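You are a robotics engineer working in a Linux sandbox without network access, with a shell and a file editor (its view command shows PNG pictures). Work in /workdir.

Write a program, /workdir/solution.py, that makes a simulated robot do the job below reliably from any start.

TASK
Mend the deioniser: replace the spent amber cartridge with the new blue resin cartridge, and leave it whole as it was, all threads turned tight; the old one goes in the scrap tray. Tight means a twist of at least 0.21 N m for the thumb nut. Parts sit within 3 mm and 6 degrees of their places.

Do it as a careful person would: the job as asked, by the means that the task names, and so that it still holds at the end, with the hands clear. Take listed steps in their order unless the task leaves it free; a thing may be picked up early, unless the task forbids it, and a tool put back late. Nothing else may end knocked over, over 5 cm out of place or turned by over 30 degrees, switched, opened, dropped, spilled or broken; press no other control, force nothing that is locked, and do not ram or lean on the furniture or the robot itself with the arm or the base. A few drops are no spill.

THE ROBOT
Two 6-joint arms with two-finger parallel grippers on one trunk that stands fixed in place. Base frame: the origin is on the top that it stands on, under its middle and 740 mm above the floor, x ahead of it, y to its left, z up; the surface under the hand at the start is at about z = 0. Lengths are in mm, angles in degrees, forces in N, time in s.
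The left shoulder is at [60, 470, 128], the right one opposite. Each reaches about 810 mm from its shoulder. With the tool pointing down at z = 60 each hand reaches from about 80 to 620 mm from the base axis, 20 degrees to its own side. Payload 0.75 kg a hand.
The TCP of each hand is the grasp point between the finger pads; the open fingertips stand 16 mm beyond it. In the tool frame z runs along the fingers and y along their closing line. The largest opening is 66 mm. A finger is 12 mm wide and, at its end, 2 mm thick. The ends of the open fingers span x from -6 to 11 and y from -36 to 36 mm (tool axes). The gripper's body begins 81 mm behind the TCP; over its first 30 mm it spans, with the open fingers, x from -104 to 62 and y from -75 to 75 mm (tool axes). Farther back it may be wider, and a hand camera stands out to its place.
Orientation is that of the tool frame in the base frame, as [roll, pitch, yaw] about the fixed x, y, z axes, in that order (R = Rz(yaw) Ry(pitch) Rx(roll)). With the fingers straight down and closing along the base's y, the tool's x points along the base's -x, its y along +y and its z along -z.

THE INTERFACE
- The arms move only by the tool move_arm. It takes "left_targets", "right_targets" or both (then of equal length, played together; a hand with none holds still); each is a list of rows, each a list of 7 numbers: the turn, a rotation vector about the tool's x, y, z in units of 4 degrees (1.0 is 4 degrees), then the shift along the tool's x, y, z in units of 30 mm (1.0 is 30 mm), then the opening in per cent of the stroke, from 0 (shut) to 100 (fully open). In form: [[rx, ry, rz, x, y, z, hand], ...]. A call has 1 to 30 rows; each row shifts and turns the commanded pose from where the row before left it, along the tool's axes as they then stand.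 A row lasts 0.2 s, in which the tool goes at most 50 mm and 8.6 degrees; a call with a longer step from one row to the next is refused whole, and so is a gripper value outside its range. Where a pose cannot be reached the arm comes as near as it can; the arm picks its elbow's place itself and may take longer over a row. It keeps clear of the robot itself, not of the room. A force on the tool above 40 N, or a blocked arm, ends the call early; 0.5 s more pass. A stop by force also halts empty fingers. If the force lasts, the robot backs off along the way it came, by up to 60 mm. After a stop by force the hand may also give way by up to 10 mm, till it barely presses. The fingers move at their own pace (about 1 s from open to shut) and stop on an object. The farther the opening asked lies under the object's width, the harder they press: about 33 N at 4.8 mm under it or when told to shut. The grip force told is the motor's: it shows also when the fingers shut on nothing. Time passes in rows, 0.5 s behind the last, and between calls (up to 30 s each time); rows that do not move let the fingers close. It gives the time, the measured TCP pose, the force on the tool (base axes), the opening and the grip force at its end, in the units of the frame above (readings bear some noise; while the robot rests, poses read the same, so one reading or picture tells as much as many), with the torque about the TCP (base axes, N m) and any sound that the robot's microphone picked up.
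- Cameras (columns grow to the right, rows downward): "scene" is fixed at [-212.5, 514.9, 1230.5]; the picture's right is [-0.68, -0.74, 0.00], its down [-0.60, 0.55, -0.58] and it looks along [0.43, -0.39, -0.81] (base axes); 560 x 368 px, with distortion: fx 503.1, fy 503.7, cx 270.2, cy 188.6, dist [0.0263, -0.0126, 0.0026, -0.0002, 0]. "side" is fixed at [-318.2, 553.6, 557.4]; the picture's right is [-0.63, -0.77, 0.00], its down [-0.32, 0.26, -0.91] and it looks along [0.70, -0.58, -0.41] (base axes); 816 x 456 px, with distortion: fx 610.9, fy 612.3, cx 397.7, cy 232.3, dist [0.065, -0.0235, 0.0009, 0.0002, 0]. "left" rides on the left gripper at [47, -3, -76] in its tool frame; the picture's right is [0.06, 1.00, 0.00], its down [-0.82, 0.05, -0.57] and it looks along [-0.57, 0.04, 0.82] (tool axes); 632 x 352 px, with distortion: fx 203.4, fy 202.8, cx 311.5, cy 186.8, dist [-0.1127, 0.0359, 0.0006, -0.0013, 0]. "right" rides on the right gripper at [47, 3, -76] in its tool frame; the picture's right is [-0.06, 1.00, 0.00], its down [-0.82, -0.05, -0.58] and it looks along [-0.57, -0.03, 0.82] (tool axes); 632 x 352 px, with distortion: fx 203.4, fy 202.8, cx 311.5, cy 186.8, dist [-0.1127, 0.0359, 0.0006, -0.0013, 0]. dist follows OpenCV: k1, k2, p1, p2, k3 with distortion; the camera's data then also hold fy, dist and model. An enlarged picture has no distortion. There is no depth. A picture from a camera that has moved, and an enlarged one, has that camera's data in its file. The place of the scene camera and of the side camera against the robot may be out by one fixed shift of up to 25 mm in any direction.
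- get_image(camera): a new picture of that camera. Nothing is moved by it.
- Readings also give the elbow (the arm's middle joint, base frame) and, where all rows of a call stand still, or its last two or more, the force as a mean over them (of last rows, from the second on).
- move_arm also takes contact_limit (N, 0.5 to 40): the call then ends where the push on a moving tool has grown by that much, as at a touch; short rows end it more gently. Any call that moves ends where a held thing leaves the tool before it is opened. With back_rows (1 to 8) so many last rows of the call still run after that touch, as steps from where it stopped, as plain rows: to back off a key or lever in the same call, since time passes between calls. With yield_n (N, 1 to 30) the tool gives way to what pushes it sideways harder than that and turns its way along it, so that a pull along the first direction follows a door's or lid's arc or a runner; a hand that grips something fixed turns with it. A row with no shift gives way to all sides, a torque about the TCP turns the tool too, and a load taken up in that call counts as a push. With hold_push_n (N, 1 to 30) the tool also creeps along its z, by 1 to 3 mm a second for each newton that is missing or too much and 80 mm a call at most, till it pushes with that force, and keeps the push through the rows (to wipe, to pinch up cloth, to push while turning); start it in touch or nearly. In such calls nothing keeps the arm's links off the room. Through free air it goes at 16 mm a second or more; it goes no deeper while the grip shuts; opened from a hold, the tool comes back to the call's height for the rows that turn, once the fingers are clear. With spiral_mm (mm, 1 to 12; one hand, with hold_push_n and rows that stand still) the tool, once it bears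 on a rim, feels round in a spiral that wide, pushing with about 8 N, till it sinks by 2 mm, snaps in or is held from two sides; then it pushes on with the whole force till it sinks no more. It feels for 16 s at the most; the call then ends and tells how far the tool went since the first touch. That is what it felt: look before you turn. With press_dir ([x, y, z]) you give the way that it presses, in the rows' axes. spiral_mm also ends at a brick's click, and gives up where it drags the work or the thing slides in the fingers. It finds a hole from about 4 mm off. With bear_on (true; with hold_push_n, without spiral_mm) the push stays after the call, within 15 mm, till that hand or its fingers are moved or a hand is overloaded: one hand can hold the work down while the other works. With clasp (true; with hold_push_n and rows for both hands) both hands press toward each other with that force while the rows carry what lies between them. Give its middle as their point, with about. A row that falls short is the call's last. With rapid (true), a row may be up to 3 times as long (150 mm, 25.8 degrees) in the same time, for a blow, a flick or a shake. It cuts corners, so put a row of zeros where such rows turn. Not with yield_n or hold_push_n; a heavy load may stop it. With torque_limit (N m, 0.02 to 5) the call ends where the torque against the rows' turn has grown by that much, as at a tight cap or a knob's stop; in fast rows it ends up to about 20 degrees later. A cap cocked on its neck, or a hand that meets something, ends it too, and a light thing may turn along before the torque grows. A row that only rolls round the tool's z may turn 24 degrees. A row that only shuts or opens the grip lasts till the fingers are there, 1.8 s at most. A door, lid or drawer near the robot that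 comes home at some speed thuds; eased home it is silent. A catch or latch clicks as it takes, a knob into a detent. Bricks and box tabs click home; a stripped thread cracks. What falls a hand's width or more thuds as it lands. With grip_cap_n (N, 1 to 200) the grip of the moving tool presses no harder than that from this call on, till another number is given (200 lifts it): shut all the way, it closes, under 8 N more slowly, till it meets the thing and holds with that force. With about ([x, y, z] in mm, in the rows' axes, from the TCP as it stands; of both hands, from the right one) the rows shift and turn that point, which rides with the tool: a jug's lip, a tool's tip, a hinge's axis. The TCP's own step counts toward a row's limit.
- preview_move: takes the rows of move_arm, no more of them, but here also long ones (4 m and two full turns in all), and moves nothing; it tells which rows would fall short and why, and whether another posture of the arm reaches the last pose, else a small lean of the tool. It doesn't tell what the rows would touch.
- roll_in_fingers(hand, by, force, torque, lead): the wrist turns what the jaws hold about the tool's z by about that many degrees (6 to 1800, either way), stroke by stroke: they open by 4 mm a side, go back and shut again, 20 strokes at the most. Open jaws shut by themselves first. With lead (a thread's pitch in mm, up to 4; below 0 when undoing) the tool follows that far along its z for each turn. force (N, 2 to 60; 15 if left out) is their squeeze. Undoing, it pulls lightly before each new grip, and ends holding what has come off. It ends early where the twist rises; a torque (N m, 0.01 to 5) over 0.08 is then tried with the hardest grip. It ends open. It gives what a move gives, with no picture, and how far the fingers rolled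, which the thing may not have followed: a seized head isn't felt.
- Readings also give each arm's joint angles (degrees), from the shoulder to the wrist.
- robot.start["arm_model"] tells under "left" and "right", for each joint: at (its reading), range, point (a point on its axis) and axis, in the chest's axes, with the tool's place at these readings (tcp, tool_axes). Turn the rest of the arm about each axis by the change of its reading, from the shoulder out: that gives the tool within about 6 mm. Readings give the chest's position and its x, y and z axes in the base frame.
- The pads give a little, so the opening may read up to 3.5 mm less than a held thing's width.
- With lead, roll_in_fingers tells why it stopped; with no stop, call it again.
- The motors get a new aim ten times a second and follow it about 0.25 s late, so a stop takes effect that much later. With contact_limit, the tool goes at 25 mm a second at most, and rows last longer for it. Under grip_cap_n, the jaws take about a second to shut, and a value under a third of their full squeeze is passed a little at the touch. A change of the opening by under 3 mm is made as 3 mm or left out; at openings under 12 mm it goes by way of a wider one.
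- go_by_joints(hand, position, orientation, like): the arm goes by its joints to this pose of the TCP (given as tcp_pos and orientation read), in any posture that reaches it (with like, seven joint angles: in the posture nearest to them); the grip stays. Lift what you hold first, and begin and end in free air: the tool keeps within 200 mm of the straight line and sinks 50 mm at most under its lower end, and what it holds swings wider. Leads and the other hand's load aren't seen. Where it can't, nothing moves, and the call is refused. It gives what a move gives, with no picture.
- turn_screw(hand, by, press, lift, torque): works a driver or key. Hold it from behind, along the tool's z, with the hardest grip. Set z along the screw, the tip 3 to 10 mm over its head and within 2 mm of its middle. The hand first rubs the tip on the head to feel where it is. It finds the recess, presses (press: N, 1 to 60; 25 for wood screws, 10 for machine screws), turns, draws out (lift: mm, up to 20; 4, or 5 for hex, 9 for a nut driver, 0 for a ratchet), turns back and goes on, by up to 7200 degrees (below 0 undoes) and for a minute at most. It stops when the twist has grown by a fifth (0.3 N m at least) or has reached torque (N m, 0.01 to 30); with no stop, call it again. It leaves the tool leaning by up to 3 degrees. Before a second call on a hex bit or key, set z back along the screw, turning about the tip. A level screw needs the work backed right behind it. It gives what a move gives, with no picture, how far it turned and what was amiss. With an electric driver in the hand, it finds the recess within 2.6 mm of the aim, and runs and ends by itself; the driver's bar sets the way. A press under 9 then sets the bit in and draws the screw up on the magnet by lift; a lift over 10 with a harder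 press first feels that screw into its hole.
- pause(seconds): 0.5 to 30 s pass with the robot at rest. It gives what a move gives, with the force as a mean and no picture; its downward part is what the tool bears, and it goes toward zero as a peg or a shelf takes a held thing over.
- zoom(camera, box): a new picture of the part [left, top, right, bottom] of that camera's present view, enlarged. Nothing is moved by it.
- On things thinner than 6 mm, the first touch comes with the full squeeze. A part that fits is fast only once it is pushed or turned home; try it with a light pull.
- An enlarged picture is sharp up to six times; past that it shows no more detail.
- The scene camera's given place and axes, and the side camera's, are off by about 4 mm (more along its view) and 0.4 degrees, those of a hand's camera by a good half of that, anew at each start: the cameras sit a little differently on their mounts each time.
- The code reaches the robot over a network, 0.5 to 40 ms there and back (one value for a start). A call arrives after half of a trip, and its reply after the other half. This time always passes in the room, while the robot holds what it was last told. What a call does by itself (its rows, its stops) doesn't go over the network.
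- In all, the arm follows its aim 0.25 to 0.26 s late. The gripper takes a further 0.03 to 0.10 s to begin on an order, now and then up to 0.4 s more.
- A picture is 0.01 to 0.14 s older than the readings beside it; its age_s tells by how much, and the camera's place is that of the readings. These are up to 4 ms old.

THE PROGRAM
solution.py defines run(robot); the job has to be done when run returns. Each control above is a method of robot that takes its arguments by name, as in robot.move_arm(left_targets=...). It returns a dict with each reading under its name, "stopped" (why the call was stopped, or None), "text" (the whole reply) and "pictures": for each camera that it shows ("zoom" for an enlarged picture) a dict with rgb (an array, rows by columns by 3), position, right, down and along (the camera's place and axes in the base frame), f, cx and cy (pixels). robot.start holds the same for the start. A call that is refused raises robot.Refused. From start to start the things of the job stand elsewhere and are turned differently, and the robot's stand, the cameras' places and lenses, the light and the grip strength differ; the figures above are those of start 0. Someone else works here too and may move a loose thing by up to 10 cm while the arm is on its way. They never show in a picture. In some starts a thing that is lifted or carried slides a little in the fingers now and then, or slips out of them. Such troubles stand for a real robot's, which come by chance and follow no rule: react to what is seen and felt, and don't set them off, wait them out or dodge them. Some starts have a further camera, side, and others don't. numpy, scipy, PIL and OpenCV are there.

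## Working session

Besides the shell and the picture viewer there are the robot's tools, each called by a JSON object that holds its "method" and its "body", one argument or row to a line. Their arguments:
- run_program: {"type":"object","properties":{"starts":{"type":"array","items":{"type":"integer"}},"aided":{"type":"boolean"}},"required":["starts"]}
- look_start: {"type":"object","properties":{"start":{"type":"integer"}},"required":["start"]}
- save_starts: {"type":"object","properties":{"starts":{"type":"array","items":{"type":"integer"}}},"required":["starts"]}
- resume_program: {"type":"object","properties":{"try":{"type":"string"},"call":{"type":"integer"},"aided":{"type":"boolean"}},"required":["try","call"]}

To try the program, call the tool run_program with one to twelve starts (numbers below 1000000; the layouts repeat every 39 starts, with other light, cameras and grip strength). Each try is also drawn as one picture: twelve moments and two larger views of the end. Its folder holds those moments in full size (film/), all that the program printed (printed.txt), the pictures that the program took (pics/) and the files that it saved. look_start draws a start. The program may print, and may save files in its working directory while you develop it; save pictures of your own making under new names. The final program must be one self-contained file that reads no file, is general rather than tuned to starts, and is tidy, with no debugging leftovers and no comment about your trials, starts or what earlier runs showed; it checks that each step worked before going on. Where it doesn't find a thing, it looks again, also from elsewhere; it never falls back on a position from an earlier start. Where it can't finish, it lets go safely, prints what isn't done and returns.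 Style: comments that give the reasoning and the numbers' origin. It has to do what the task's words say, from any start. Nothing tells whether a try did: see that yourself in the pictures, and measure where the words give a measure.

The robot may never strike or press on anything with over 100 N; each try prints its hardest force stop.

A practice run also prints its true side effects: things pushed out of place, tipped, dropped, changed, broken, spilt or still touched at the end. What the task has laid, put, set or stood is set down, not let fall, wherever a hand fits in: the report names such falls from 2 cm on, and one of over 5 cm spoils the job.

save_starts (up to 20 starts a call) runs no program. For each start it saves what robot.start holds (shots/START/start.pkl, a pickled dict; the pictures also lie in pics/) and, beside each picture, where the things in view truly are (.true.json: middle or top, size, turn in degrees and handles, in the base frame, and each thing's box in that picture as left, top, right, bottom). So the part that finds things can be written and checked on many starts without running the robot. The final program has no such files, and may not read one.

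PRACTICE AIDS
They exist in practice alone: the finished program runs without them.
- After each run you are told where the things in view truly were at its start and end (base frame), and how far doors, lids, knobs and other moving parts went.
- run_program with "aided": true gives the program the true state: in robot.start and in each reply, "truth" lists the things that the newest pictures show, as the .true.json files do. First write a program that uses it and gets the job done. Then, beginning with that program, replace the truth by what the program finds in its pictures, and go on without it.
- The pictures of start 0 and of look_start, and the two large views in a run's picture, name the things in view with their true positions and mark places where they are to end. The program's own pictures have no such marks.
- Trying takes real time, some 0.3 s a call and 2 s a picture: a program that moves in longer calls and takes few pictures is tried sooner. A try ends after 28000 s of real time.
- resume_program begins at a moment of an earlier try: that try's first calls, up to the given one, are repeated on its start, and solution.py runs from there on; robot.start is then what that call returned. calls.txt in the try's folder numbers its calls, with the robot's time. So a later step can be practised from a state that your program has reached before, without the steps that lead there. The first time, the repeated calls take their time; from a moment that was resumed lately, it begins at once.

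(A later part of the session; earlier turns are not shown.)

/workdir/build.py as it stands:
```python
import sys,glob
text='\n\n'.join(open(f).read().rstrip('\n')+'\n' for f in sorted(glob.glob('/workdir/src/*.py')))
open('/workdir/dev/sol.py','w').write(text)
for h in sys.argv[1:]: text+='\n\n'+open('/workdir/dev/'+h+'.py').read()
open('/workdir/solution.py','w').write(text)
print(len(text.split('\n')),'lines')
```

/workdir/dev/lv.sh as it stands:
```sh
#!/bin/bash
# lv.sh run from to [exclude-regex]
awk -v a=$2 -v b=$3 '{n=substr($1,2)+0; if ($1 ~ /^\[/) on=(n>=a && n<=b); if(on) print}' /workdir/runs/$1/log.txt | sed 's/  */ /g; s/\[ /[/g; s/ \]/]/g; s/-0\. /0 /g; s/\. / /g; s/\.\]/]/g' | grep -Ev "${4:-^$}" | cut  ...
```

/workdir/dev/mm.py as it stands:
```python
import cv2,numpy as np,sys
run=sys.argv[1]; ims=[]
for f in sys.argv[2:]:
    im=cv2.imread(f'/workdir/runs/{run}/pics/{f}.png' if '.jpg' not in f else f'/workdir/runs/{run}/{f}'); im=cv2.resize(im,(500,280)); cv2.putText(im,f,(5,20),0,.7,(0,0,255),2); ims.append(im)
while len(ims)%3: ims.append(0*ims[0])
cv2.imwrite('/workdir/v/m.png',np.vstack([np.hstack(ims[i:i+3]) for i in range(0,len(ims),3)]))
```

{"method": "resume_program", "body": {
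  "try": "094_start118",
  "call": 572,
  "aided": true
}}

```text
start 118: the program ran to its end; ended at 915 s after 96 calls; force stops 0; side effects: none; picture: runs/096_start118/film.png
truly, at the start (base frame, mm): deioniser base middle [280.0, 141.0, 67.0], turned -47.0 degrees; carbon cartridge middle [240.0, 183.0, 64.0], turned -47.0 degrees; blue resin cartridge middle [217.0, 317.0, 42.0], turned 41.0 degrees; fine filter cartridge middle [320.0, 99.0, 64.0], turned -47.0 degrees; deioniser head middle [280.0, 141.0, 105.0], turned -47.0 degrees; pressure sleeve middle [212.0, 214.0, 118.0], turned -47.0 degrees; pressure sleeve middle [349.0, 69.0, 118.0], turned -47.0 degrees; thumb nut middle [212.0, 214.0, 131.0], turned -47.0 degrees; thumb nut middle [349.0, 69.0, 131.0], turned -47.0 degrees; spent amber cartridge middle [280.0, 141.0, 64.0], turned -47.0 degrees; spent tray top [215.0, -99.0, 4.0], turned -101.0 degrees; sonde body middle [340.0, -480.0, 38.0], turned -90.0 degrees; battery middle [248.0, -355.0, 30.0], turned -90.0 degrees; sealing ring middle [215.0, -480.0, 16.0], turned -90.0 degrees; leaflet middle [550.0, 187.0, 133.0], turned -85.0 degrees; battery middle [202.0, -355.0, 30.0], turned -90.0 degrees
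truly, at the end (base frame, mm): deioniser base middle [280.0, 141.0, 67.0], turned -47.0 degrees; carbon cartridge middle [241.0, 184.0, 64.0], turned -45.0 degrees; cartridge seal middle [241.0, 183.0, 95.0], turned -45.0 degrees; blue resin cartridge middle [280.0, 141.0, 64.0], turned 47.0 degrees; cartridge seal middle [281.0, 141.0, 95.0], turned -13.0 degrees; fine filter cartridge middle [321.0, 99.0, 64.0], turned -47.0 degrees; cartridge seal middle [320.0, 100.0, 95.0], turned -47.0 degrees; deioniser head middle [131.0, 146.0, 8.0], turned -61.0 degrees; pressure sleeve middle [307.0, 325.0, 5.0], turned -29.0 degrees; pressure sleeve middle [378.0, 290.0, 5.0], turned -164.0 degrees; thumb nut middle [319.0, 253.0, 8.0], turned -166.0 degrees; thumb nut middle [391.0, 215.0, 8.0], turned -107.0 degrees; spent amber cartridge middle [180.0, -81.0, 46.0], turned -71.0 degrees; spent tray top [215.0, -99.0, 4.0], turned -101.0 degrees; leaflet middle [550.0, 187.0, 133.0], turned -85.0 degrees; scrap tray middle [215.0, -99.0, 12.0], turned -101.0 degrees
Trying to make sure of its seal: the seal is not between the fingers.
10@668 real 79 s cpu 16
```

```bash
cd /workdir && dev/lv.sh 096_start118 584 720 "sight |settle" | head -70
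```

```text
[584] search seal [(array([149.7, 170.7]), 7), (array([154.6, 171.3]), -173)]
[584] SOUGHT seal [149.7 170.7 13.5] False
[585] travel [152.6 167.4 74.4] roll -9 r 316 err [0.9 1 1 0 0 -0.1]
[588] ex seal [-0.4 0.1 0 0 0 -0.1] sc 0.89/110 L0.64 
[590] plunge 16.0 of 24.4 n1 Fz 18.7 z 34.0
[592] grip 0 2 w 4.5 4.3 dev [-103.3 -75.6 34.3]
[594] ex seal [-0.4 0.5 0 0 0 0.4] sc 0.51/22 L0.44 
[596] ex seal [-0.1 0 0.3 0 -0.1 0.3] sc 0.57/25 L0.50 of 3 first 0.57 total [-0.1 0 0.3]
[596] hold seal [8.1 -2.9 20.3] [0.3 57.3] True
[597] travel [254.1 356.6 53.8] roll -14 r 224 err [0.9 0.9 -1.4 0.8 -0.1 -0.1]
[598] ex seal [0 0 -0.7 0 0 0] sc 0.87/39 L0.54 
[598] hold seal [8.1 -2.9 20.9] [0.3 57.3] True
[602] plunge 10.5 of 15.9 n3 Fz 7.4 z 33.8
[606] travel [265.8 377.3 64.5] roll -109 r 225 err [-2.8 3.3 -1.8 0.5 0.7 -0.2]
[609] ex seal [-0.7 -0.1 0.2 0 0 0.3] sc 0.93/123 L0.90 
[613] plunge 28.3 of 26.4 n3 Fz 1.7 z 22.2
[615] grip 0 2 w 0.0 13.5 dev [-181 130.5 21.8]
[616] XX g move_seal pick lift close_on <run_path>.Trouble: the seal is not between the fingers
[617] TRUTH deioniser [280 141 67] y-47 t0| carbon ca [241 184 64] y-45 t0| cartridge [241 183 95] y-45 t0| blue resi [281 141 64] y45 t0| cartridge [234 347 3] y19 t0| f
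[621] travel [265 377.2 64.7] roll -108 r 224 err [2.3 1.9 0.2 0.2 0.1 0.1]
[624] ex seal [0.9 2.8 -0.1 0 0 -0.1] sc 0.29/45 L0.21 of 9 first 0.25 total None
[625] travel [206.6 404.2 222] roll -27 r 160 err [-0.5 -1 3.1 0.3 -0.1 -0.2]
[627] search seal [(array([235.2, 346.6]), 0)]
[628] travel [230.1 350.2 95.7] roll 0 r 207 err [1.5 1.4 0 -0.3 0.2 0.6]
[630] search seal [(array([235.3, 346.2]), 0)]
[630] SOUGHT seal [235.3 346.2 0] False
[631] travel [238.5 344.3 52.4] roll 5 r 218 err [0.1 2 -1.3 -0.3 0.2 0.5]
[634] ex seal [0.3 -0.6 0.1 0 0 0] sc 0.91/114 L0.85 
[639] plunge 9.4 of 9.0 n2 Fz 0.7 z 18.7
[641] grip 0 2 w 26.6 2.1 dev [-177 109.1 18.9]
[643] ex seal [0.4 -0.3 0 0 0 0] sc 0.95/69 L0.85 
[645] ex seal [-0.1 -0.1 -0.4 -0.2 -0.3 -0] sc 0.97/72 L0.91 
[645] hold seal [2.9 -0.2 19.2] [1.1 0.5] True
[646] travel [280.8 140.5 141.8] roll -5 r 396 err [1.2 -3.1 2.4 -0.6 0 -0.4]
[648] ex seal [-0.1 -0.1 0.6 -0.2 -0.1 -0] sc 0.87/90 L0.80 
[648] hold seal [2.9 -0.3 18.6] [1.2 0.5] True
[648] ex blue [0 0.1 0 0 0 0] sc 0.96/216 L0.92 
[657] plunge 13.1 of 12.6 n5 Fz -0.4 z 117.6
[663] plunge 6.4 of 9.7 n5 Fz 9.0 z 110.4
[663] press_home -0.6
[668] ex blue [-0.3 0.1 0 0 0 0] sc 0.98/353 L0.96 
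[668] ex seal [-0.2 0.7 1.9 -1.8 -1.3 0] sc 0.93/124 L0.85 
```

```bash
cd /workdir && echo '{"draw":0,"resume":"083_start118/step10.pkl","last":11,"fumble":[["head",2,1,0],["head",-1,3,0],["head",0,-6,3],["head",8,12,8]]}' > dev/cfg.json
```

```text
(no output)
```

{"method": "resume_program", "body": {
  "try": "083_start118",
  "call": 374,
  "aided": true
}}

```text
start 118: the program ran to its end; ended at 910 s after 249 calls; force stops 0; side effects: none; picture: runs/097_start118/film.png
truly, at the start (base frame, mm): deioniser base middle [280.0, 141.0, 67.0], turned -47.0 degrees; carbon cartridge middle [240.0, 183.0, 64.0], turned -47.0 degrees; blue resin cartridge middle [217.0, 317.0, 42.0], turned 41.0 degrees; fine filter cartridge middle [320.0, 99.0, 64.0], turned -47.0 degrees; deioniser head middle [280.0, 141.0, 105.0], turned -47.0 degrees; pressure sleeve middle [212.0, 214.0, 118.0], turned -47.0 degrees; pressure sleeve middle [349.0, 69.0, 118.0], turned -47.0 degrees; thumb nut middle [212.0, 214.0, 131.0], turned -47.0 degrees; thumb nut middle [349.0, 69.0, 131.0], turned -47.0 degrees; spent amber cartridge middle [280.0, 141.0, 64.0], turned -47.0 degrees; spent tray top [215.0, -99.0, 4.0], turned -101.0 degrees; sonde body middle [340.0, -480.0, 38.0], turned -90.0 degrees; battery middle [248.0, -355.0, 30.0], turned -90.0 degrees; sealing ring middle [215.0, -480.0, 16.0], turned -90.0 degrees; leaflet middle [550.0, 187.0, 133.0], turned -85.0 degrees; battery middle [202.0, -355.0, 30.0], turned -90.0 degrees
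truly, at the end (base frame, mm): deioniser base middle [280.0, 141.0, 67.0], turned -47.0 degrees; carbon cartridge middle [240.0, 184.0, 64.0], turned -46.0 degrees; cartridge seal middle [240.0, 184.0, 95.0], turned -46.0 degrees; blue resin cartridge middle [281.0, 141.0, 64.0], turned 9.0 degrees; cartridge seal middle [280.0, 141.0, 95.0], turned -62.0 degrees; fine filter cartridge middle [320.0, 100.0, 64.0], turned -47.0 degrees; cartridge seal middle [321.0, 100.0, 95.0], turned -46.0 degrees; deioniser head middle [195.0, 67.0, 21.0], turned -67.0 degrees; pressure sleeve middle [307.0, 325.0, 5.0], turned -29.0 degrees; pressure sleeve middle [378.0, 290.0, 5.0], turned -164.0 degrees; thumb nut middle [319.0, 253.0, 8.0], turned -166.0 degrees; thumb nut middle [391.0, 215.0, 8.0], turned -107.0 degrees; spent amber cartridge middle [180.0, -81.0, 46.0], turned -71.0 degrees; spent tray top [215.0, -99.0, 4.0], turned -101.0 degrees; sonde body middle [340.0, -480.0, 38.0], turned -90.0 degrees; battery middle [248.0, -355.0, 30.0], turned -90.0 degrees
Trying to put on the head: dropped on purpose.
Trying to put on the head: dropped on purpose.
Trying to put on the head: dropped on purpose.
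Trying to put on the head: the head was not found again.
Trying to put on the head: the head was not found again.
Trying to put on the head: the head was not found again.
Trying to put on the head: the head was not found again.
Trying to put on the head: the head was not found again.
FAILED put on the head
real 241 s cpu 57
```

```bash
cd /workdir && dev/lv.sh 097_start118 374 900 "settle|travel" | head -110
```

```text
[374] == STEP 10 put_on head
[378] ex head [1.1 -0.1 0.9 0 0 0.2] sc 0.78/136 L0.74 
[384] plunge 17.5 of 17.2 n2 Fz 1.0 z 21.1
[386] grip 0 40 w 41.8 33.1 dev [-104.3 -104.3 21]
[389] ex head [-0.3 -0.1 0.2 0.1 0 0] sc 0.75/107 L0.69 
[392] ex head [-0.3 -0.2 0.5 0.2 0.1 -0.1] sc 0.82/117 L0.77 
[392] hold head [1.2 -0.6 19.9] [-0.3 -0.1] True
[395] ex head [0 0 -0.6 0 0 0.1] sc 0.85/116 L0.82 
[395] hold head [1.2 -0.7 20.5] [-0.2 -0.1] True
[395] sight [0 0 0.1 0 0 0] sc 0.84/256 L0.80 True 
[402] grip 0 None w 0.0 18.9 dev [-2.5 0.5 159.6]
[402] FUMBLED head 2 1 0
[403] TRUTH deioniser [280 141 67] y-47 t0| deioniser [280 141 105] y-46 t0|
[404] TRUTH deioniser [280 141 67] y-47 t0| carbon ca [240 184 64] y-46 t0| cartridge [240 183 95] y-46 t0| blue resi [280 141 64] y9 t0| cartridge [280 141 95] y-62 t0| 
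[404] XXX dropped on purpose
[406] grip 0 None w 0.0 18.9 dev [-2.5 0.5 159.7]
[410] sight [-0.1 0 0 0 0 0] sc 0.77/184 L0.71 True 
[413] sight [0 -0.2 -0.3 0 -0.1 0] sc 0.82/593 L0.79 True 
[413] ex head [-0.1 -0.1 0 -0.1 0.2 0.1] sc 0.72/231 L0.71 
[413] SOUGHT head [280.7 140 97] True
[417] sight [-0.3 -0.3 0.1 0 0 -0] sc 0.95/296 L0.64 True 
[417] ex head [-0.2 0 0.3 0 0 -0] sc 0.99/147 L0.91 
[420] plunge 18.6 of 17.1 n2 Fz 0.1 z 116.8
[422] grip 0 40 w 41.8 32.3 dev [1.9 1.2 116.5]
[425] ex head [-0.2 0 0 0.1 0.1 -0.2] sc 1.00/120 L0.93 
[428] ex head [0 0 0.1 0 0 0.1] sc 0.87/124 L0.65 
[428] hold head [2.1 -0.2 19.1] [-0.1 -0.1] True
[431] ex head [-0.2 -0.2 -0.3 -0.1 -0.1 -0.2] sc 0.84/110 L0.80 
[431] hold head [2.1 -0.5 19.4] [0 -0.1] True
[431] sight [0.1 0.3 -0.1 0 0 -0] sc 0.82/276 L0.78 True 
[436] grip 0 None w 0.0 25.2 dev [2 3.4 157.7]
[436] FUMBLED head -1 3 0
[437] TRUTH deioniser [280 141 67] y-47 t0| deioniser [280 142 105] y-46 t0|
[438] TRUTH deioniser [280 141 67] y-47 t0| carbon ca [240 184 64] y-46 t0| cartridge [240 184 95] y-46 t0| blue resi [281 141 64] y9 t0| cartridge [280 141 95] y-62 t0| 
[438] XXX dropped on purpose
[440] grip 0 None w 0.0 25.9 dev [1.2 3.6 157.9]
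[444] sight [0.1 0.2 0.1 0 0 0] sc 0.77/185 L0.70 True 
[447] sight [0.2 0.3 -0.1 0 0 0.1] sc 0.86/616 L0.84 True 
[447] ex head [0 0.1 -0.1 0.1 0.1 0.1] sc 0.78/247 L0.77 
[447] SOUGHT head [280.5 140.4 96.9] True
[451] sight [0 0 0 0 0 -0] sc 0.93/292 L0.69 True 
[451] ex head [0 0 0.1 0 0 -0] sc 1.00/150 L0.91 
[454] plunge 19.2 of 19.4 n1 Fz -0.3 z 118.3
[456] grip 0 40 w 41.8 32.8 dev [0.6 0.6 118.5]
[459] ex head [-0.3 -0.3 0.3 0 0 0.1] sc 0.98/114 L0.89 
[462] ex head [0 0 0.4 0 0 0.1] sc 0.87/123 L0.60 
[462] hold head [0.5 -0.5 20.8] [0.4 0] True
[465] ex head [0.1 0.1 -0.5 0 0.1 0] sc 0.87/119 L0.85 
[465] hold head [0.5 -0.4 21.2] [0.3 0.1] True
[465] sight [0.2 0.1 0 0 0 -0] sc 0.76/264 L0.71 True 
[469] grip 0 None w 0.0 25.9 dev [1.1 -5.9 166.5]
[469] FUMBLED head 0 -6 3
[470] TRUTH deioniser [280 141 67] y-47 t0| deioniser [195 67 21] y-67 t90|
[471] TRUTH deioniser [280 141 67] y-47 t0| carbon ca [240 184 64] y-46 t0| cartridge [240 184 95] y-46 t0| blue resi [281 141 64] y9 t0| cartridge [280 141 95] y-62 t0| 
[471] XXX dropped on purpose
[473] grip 0 None w 0.0 25.7 dev [1.7 -6 166.7]
[477] sight [0.1 0 0 0 0 0] sc 0.49/118 L0.37 False first 0.49/118 moved [0 0 0]
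[477] search base []
[479] sight [-0.4 0.1 0 0 0 0.1] sc 0.52/119 L0.41 False first 0.52/119 moved [0 0 0]
[479] search base []
[481] sight [0.2 -0.4 0 0 0 -0.1] sc 0.38/60 L0.31 False first 0.38/60 moved [0 0 0]
[481] search base []
[483] sight [0.4 0.3 0 0 0 0.1] sc 0.77/239 L0.73 True 
[485] search head []
[487] search head []
[490] search head [(array([145.1, 152.9]), 112)]
[492] search head []
[495] search head []
[497] search head []
[499] search head []
[501] search head []
[503] search head []
[505] search head []
[507] search head []
[509] search head []
[511] search head []
[511] XXX the head was not found again
[516] search head []
[518] search head []
[521] search head []
[523] search head []
[525] search head []
[527] search head []
[529] search head []
[531] search head []
[533] search head []
[535] search head []
[537] search head []
[539] search head []
[539] XXX the head was not found again
[544] search head []
[546] search head []
[549] search head []
[551] search head []
[553] search head []
[555] search head []
[557] search head []
[559] search head []
[561] search head []
[563] search head []
[565] search head []
[567] search head []
[567] XXX the head was not found again
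[572] search head []
[574] search head []
[577] search head []
[579] search head []
[581] search head []
[583] search head []
[585] search head []
```

```bash
cd /workdir && for d in runs/*; do p=$d/printed.txt; [ -f $p ] || continue; if grep -q "on purpose" $p; then continue; fi; x=$(grep -iE "slipped|left the|leaves|not held as" $p | cut -c1-150 | tr '\n' '|'); [ -n "$x" ] && echo "$d $x"; done | cut -c1-330; echo; ls runs | wc -l; for d in runs/*; do [ -f $d/calls.txt ] && [ $(wc -l < $d/calls.txt) -gt 550 ] && echo $d; done | sed 's/.*_start//' | sort -n | uniq | wc -l
```

```text
runs/040_start27 1@20 Trying to take off the nut 1: stopped in row 6 (left hand): the held thing left the tool; the commanded pose is now the measured one.|2@117 3@216 4@239 5@263 6@287 7@326 8@355 Trying to put in the blue cartridge: stopped in row 6 (left hand): the held thing left the tool; the command|
runs/041_start25 Trying to move the seal to the blue cartridge: the seal is not held as it was.|Trying to move the seal to the blue cartridge: the seal is not held as it was.|Trying to move the seal to the blue cartridge: the seal is not held as it was.|Trying to move the seal to the blue cartridge: the seal is not held as it wa
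runs/041_start27 1@20 Trying to take off the nut 1: stopped in row 6 (left hand): the held thing left the tool; the commanded pose is now the measured one.|
runs/057_start26 1@21 Trying to take off the nut 1: stopped in row 6 (left hand): the held thing left the tool; the commanded pose is now the measured one.|
runs/061_start44 1@20 2@113 3@207 4@230 5@253 6@280 7@324 8@360 9@393 10@395 Trying to put on the head: stopped in row 11 (left hand): the held thing left the tool; th|
runs/064_start65 1@20 2@114 3@215 4@237 5@259 6@287 7@323 8@353 Trying to put in the blue cartridge: stopped in row 7 (left hand): the held thing left the tool; the co|
runs/064_start66 1@20 2@117 3@211 4@233 5@258 6@284 7@320 8@347 9@377 10@379 11@417 12@451 13@485 14@580 Trying to screw on the nut 2: stopped in row 19 (left hand): t|
runs/064_start67 1@20 2@120 3@217 4@239 Trying to take off the sleeve 2: stopped in row 6 (left hand): the held thing left the tool; the commanded pose is now the meas|
runs/072_start65 Trying to put in the blue cartridge: stopped in row 7 (left hand): the held thing left the tool; the commanded pose is now the measured one.|
runs/074_start106 1@20 2@112 3@210 4@231 5@252 6@276 7@318 8@349 9@384 10@386 11@425 12@459 13@523 Trying to screw on the nut 1: stopped in row 13 (left hand): the held|
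runs/074_start107 1@20 2@115 3@208 4@231 5@252 6@279 7@350 Trying to stand the amber cartridge in the tray: stopped in row 7 (left hand): the held thing left the tool; |8@452 9@485 10@487 11@532 12@566 13@605 Trying to screw on the nut 1: stopped in row 16 (left hand): the held thing left the tool; the commanded pose |
runs/074_start116 1@20 2@112 3@212 4@234 5@255 6@280 7@312 8@342 Trying to put in the blue cartridge: the blue is not held as it was.|Trying to put in the blue cartridge: the blue is not held as it was.|
runs/075_start116 1@20 2@113 3@207 4@229 5@250 Trying to take off the head: stopped in row 11 (left hand): the held thing left the tool; the commanded pose is now the m|
runs/075_start119 1@21 2@114 3@211 4@234 5@259 6@286 7@328 8@359 9@393 10@395 11@428 12@460 13@494 14@591 Trying to screw on the nut 2: stopped in row 6 (left hand): th|
runs/075_start120 1@20 2@113 3@211 4@232 5@253 6@279 7@319 8@348 9@380 10@382 11@424 12@457 13@494 14@590 Trying to screw on the nut 2: the nut 2 is not held as it was.|
runs/083_start257 1@20 Trying to take off the nut 1: stopped in row 1 (left hand): the held thing left the tool; the commanded pose is now the measured one.|
runs/084_start1008 Trying to move the seal to the blue cartridge: stopped in row 4 (left hand): the held thing left the tool; the commanded pose is now the measured one.|
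runs/084_start1011 Trying to take off the head: stopped in row 1 (left hand): the held thing left the tool; the commanded pose is now the measured one.|

220
96
```

```bash
cd /workdir && ls runs/097_start118/pics | awk -F_ '$1>=490 && $1<=530' | grep png | tr '\n' ' '; grep -E "^(48[3-9]|49[0-5])" runs/097_start118/calls.txt | cut -c1-100
```

```text
492_left.png 494_left.png 495_zoom.png 498_left.png 499_zoom.png 506_left.png 507_zoom.png 509_left.png 510_zoom.png 513_left.png 514_zoom.png 519_scene.png 520_scene.png 526_left.png 528_left.png 530_left.png 483 615.5 s get_image
484 619.7 s move_arm
485 619.7 s get_image
486 624.6 s move_arm
487 624.6 s get_image
488 631.8 s move_arm
489 633.9 s move_arm
490 633.9 s get_image
491 636.4 s move_arm
492 636.4 s get_image
493 643.4 s move_arm
494 644.9 s move_arm
495 644.9 s get_image
```

```bash
cd /workdir && ls runs/097_start118/pics | awk -F_ '$1>=530 && $1<=560' | grep png | tr '\n' ' '; python dev/mm.py 097_start118 526_left 528_left 530_left $(ls runs/097_start118/pics | awk -F_ '$1>=531 && $1<=548' | grep png | sed 's/.png//' | head -6)
```

```text
530_left.png 533_left.png 535_left.png 537_left.png 540_left.png 542_left.png 545_left.png 547_left.png 550_left.png 552_left.png 554_left.png 556_left.png 558_left.png 560_left.png 
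```

View /workdir/v/m.png

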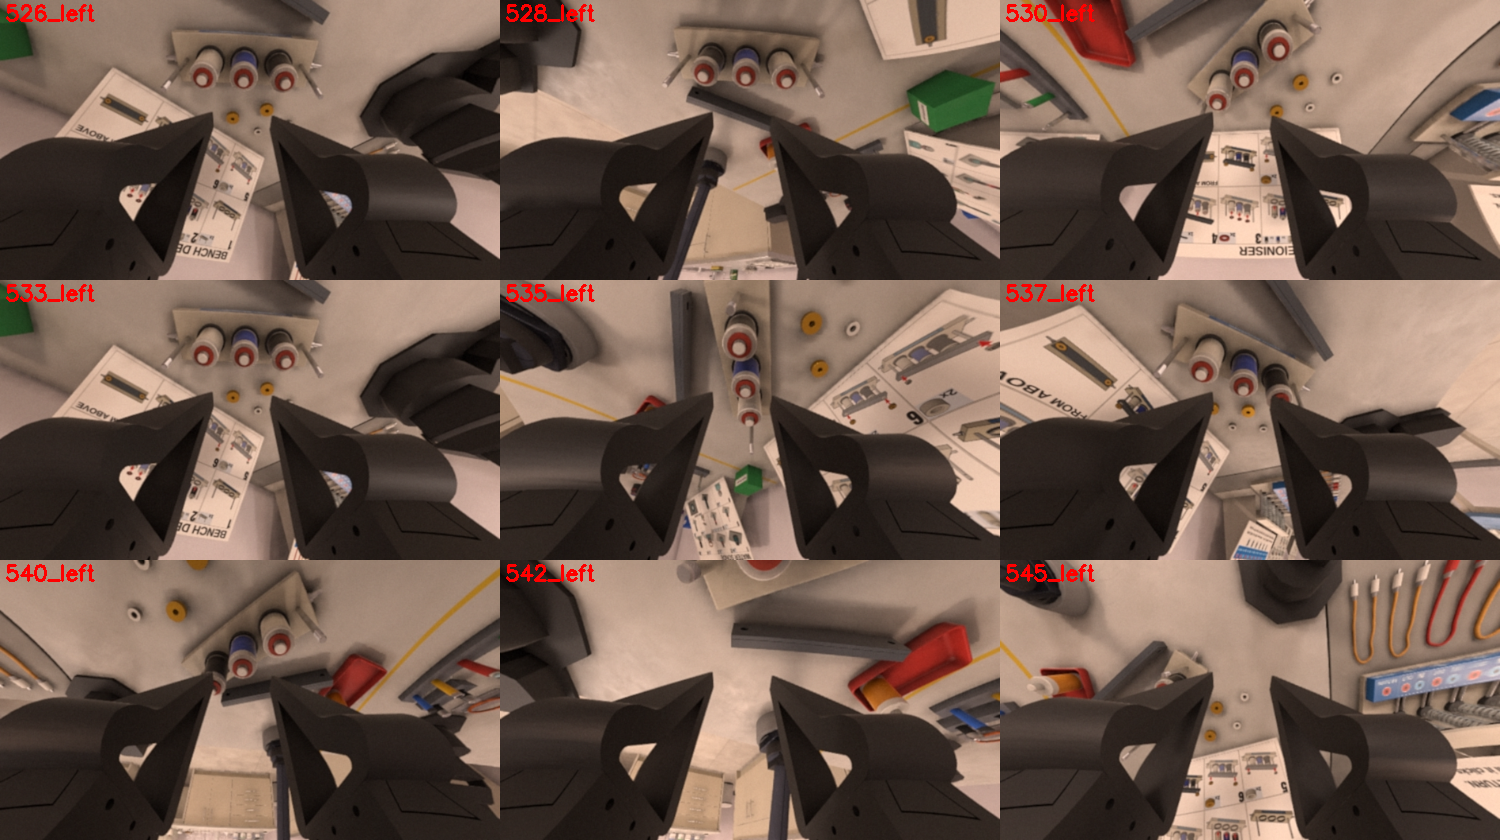

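```bash
cd /workdir && echo '{"draw":0}' > dev/cfg.json && python build.py && rm -rf dev/bak/src_094 && cp -r src dev/bak/src_098 && cp solution.py dev/bak/solution_098.py && (python -m pyflakes solution.py 2>&1 | head); grep -nE "open\(|pickle|truth|CFG|import " solution.py
```

```text
1884 lines
python3.13: No module named pyflakes
11:import itertools
12:from collections import namedtuple
14:import cv2
15:import numpy as np
16:from numpy.linalg import inv, norm, solve
17:from scipy.spatial.transform import Rotation
```

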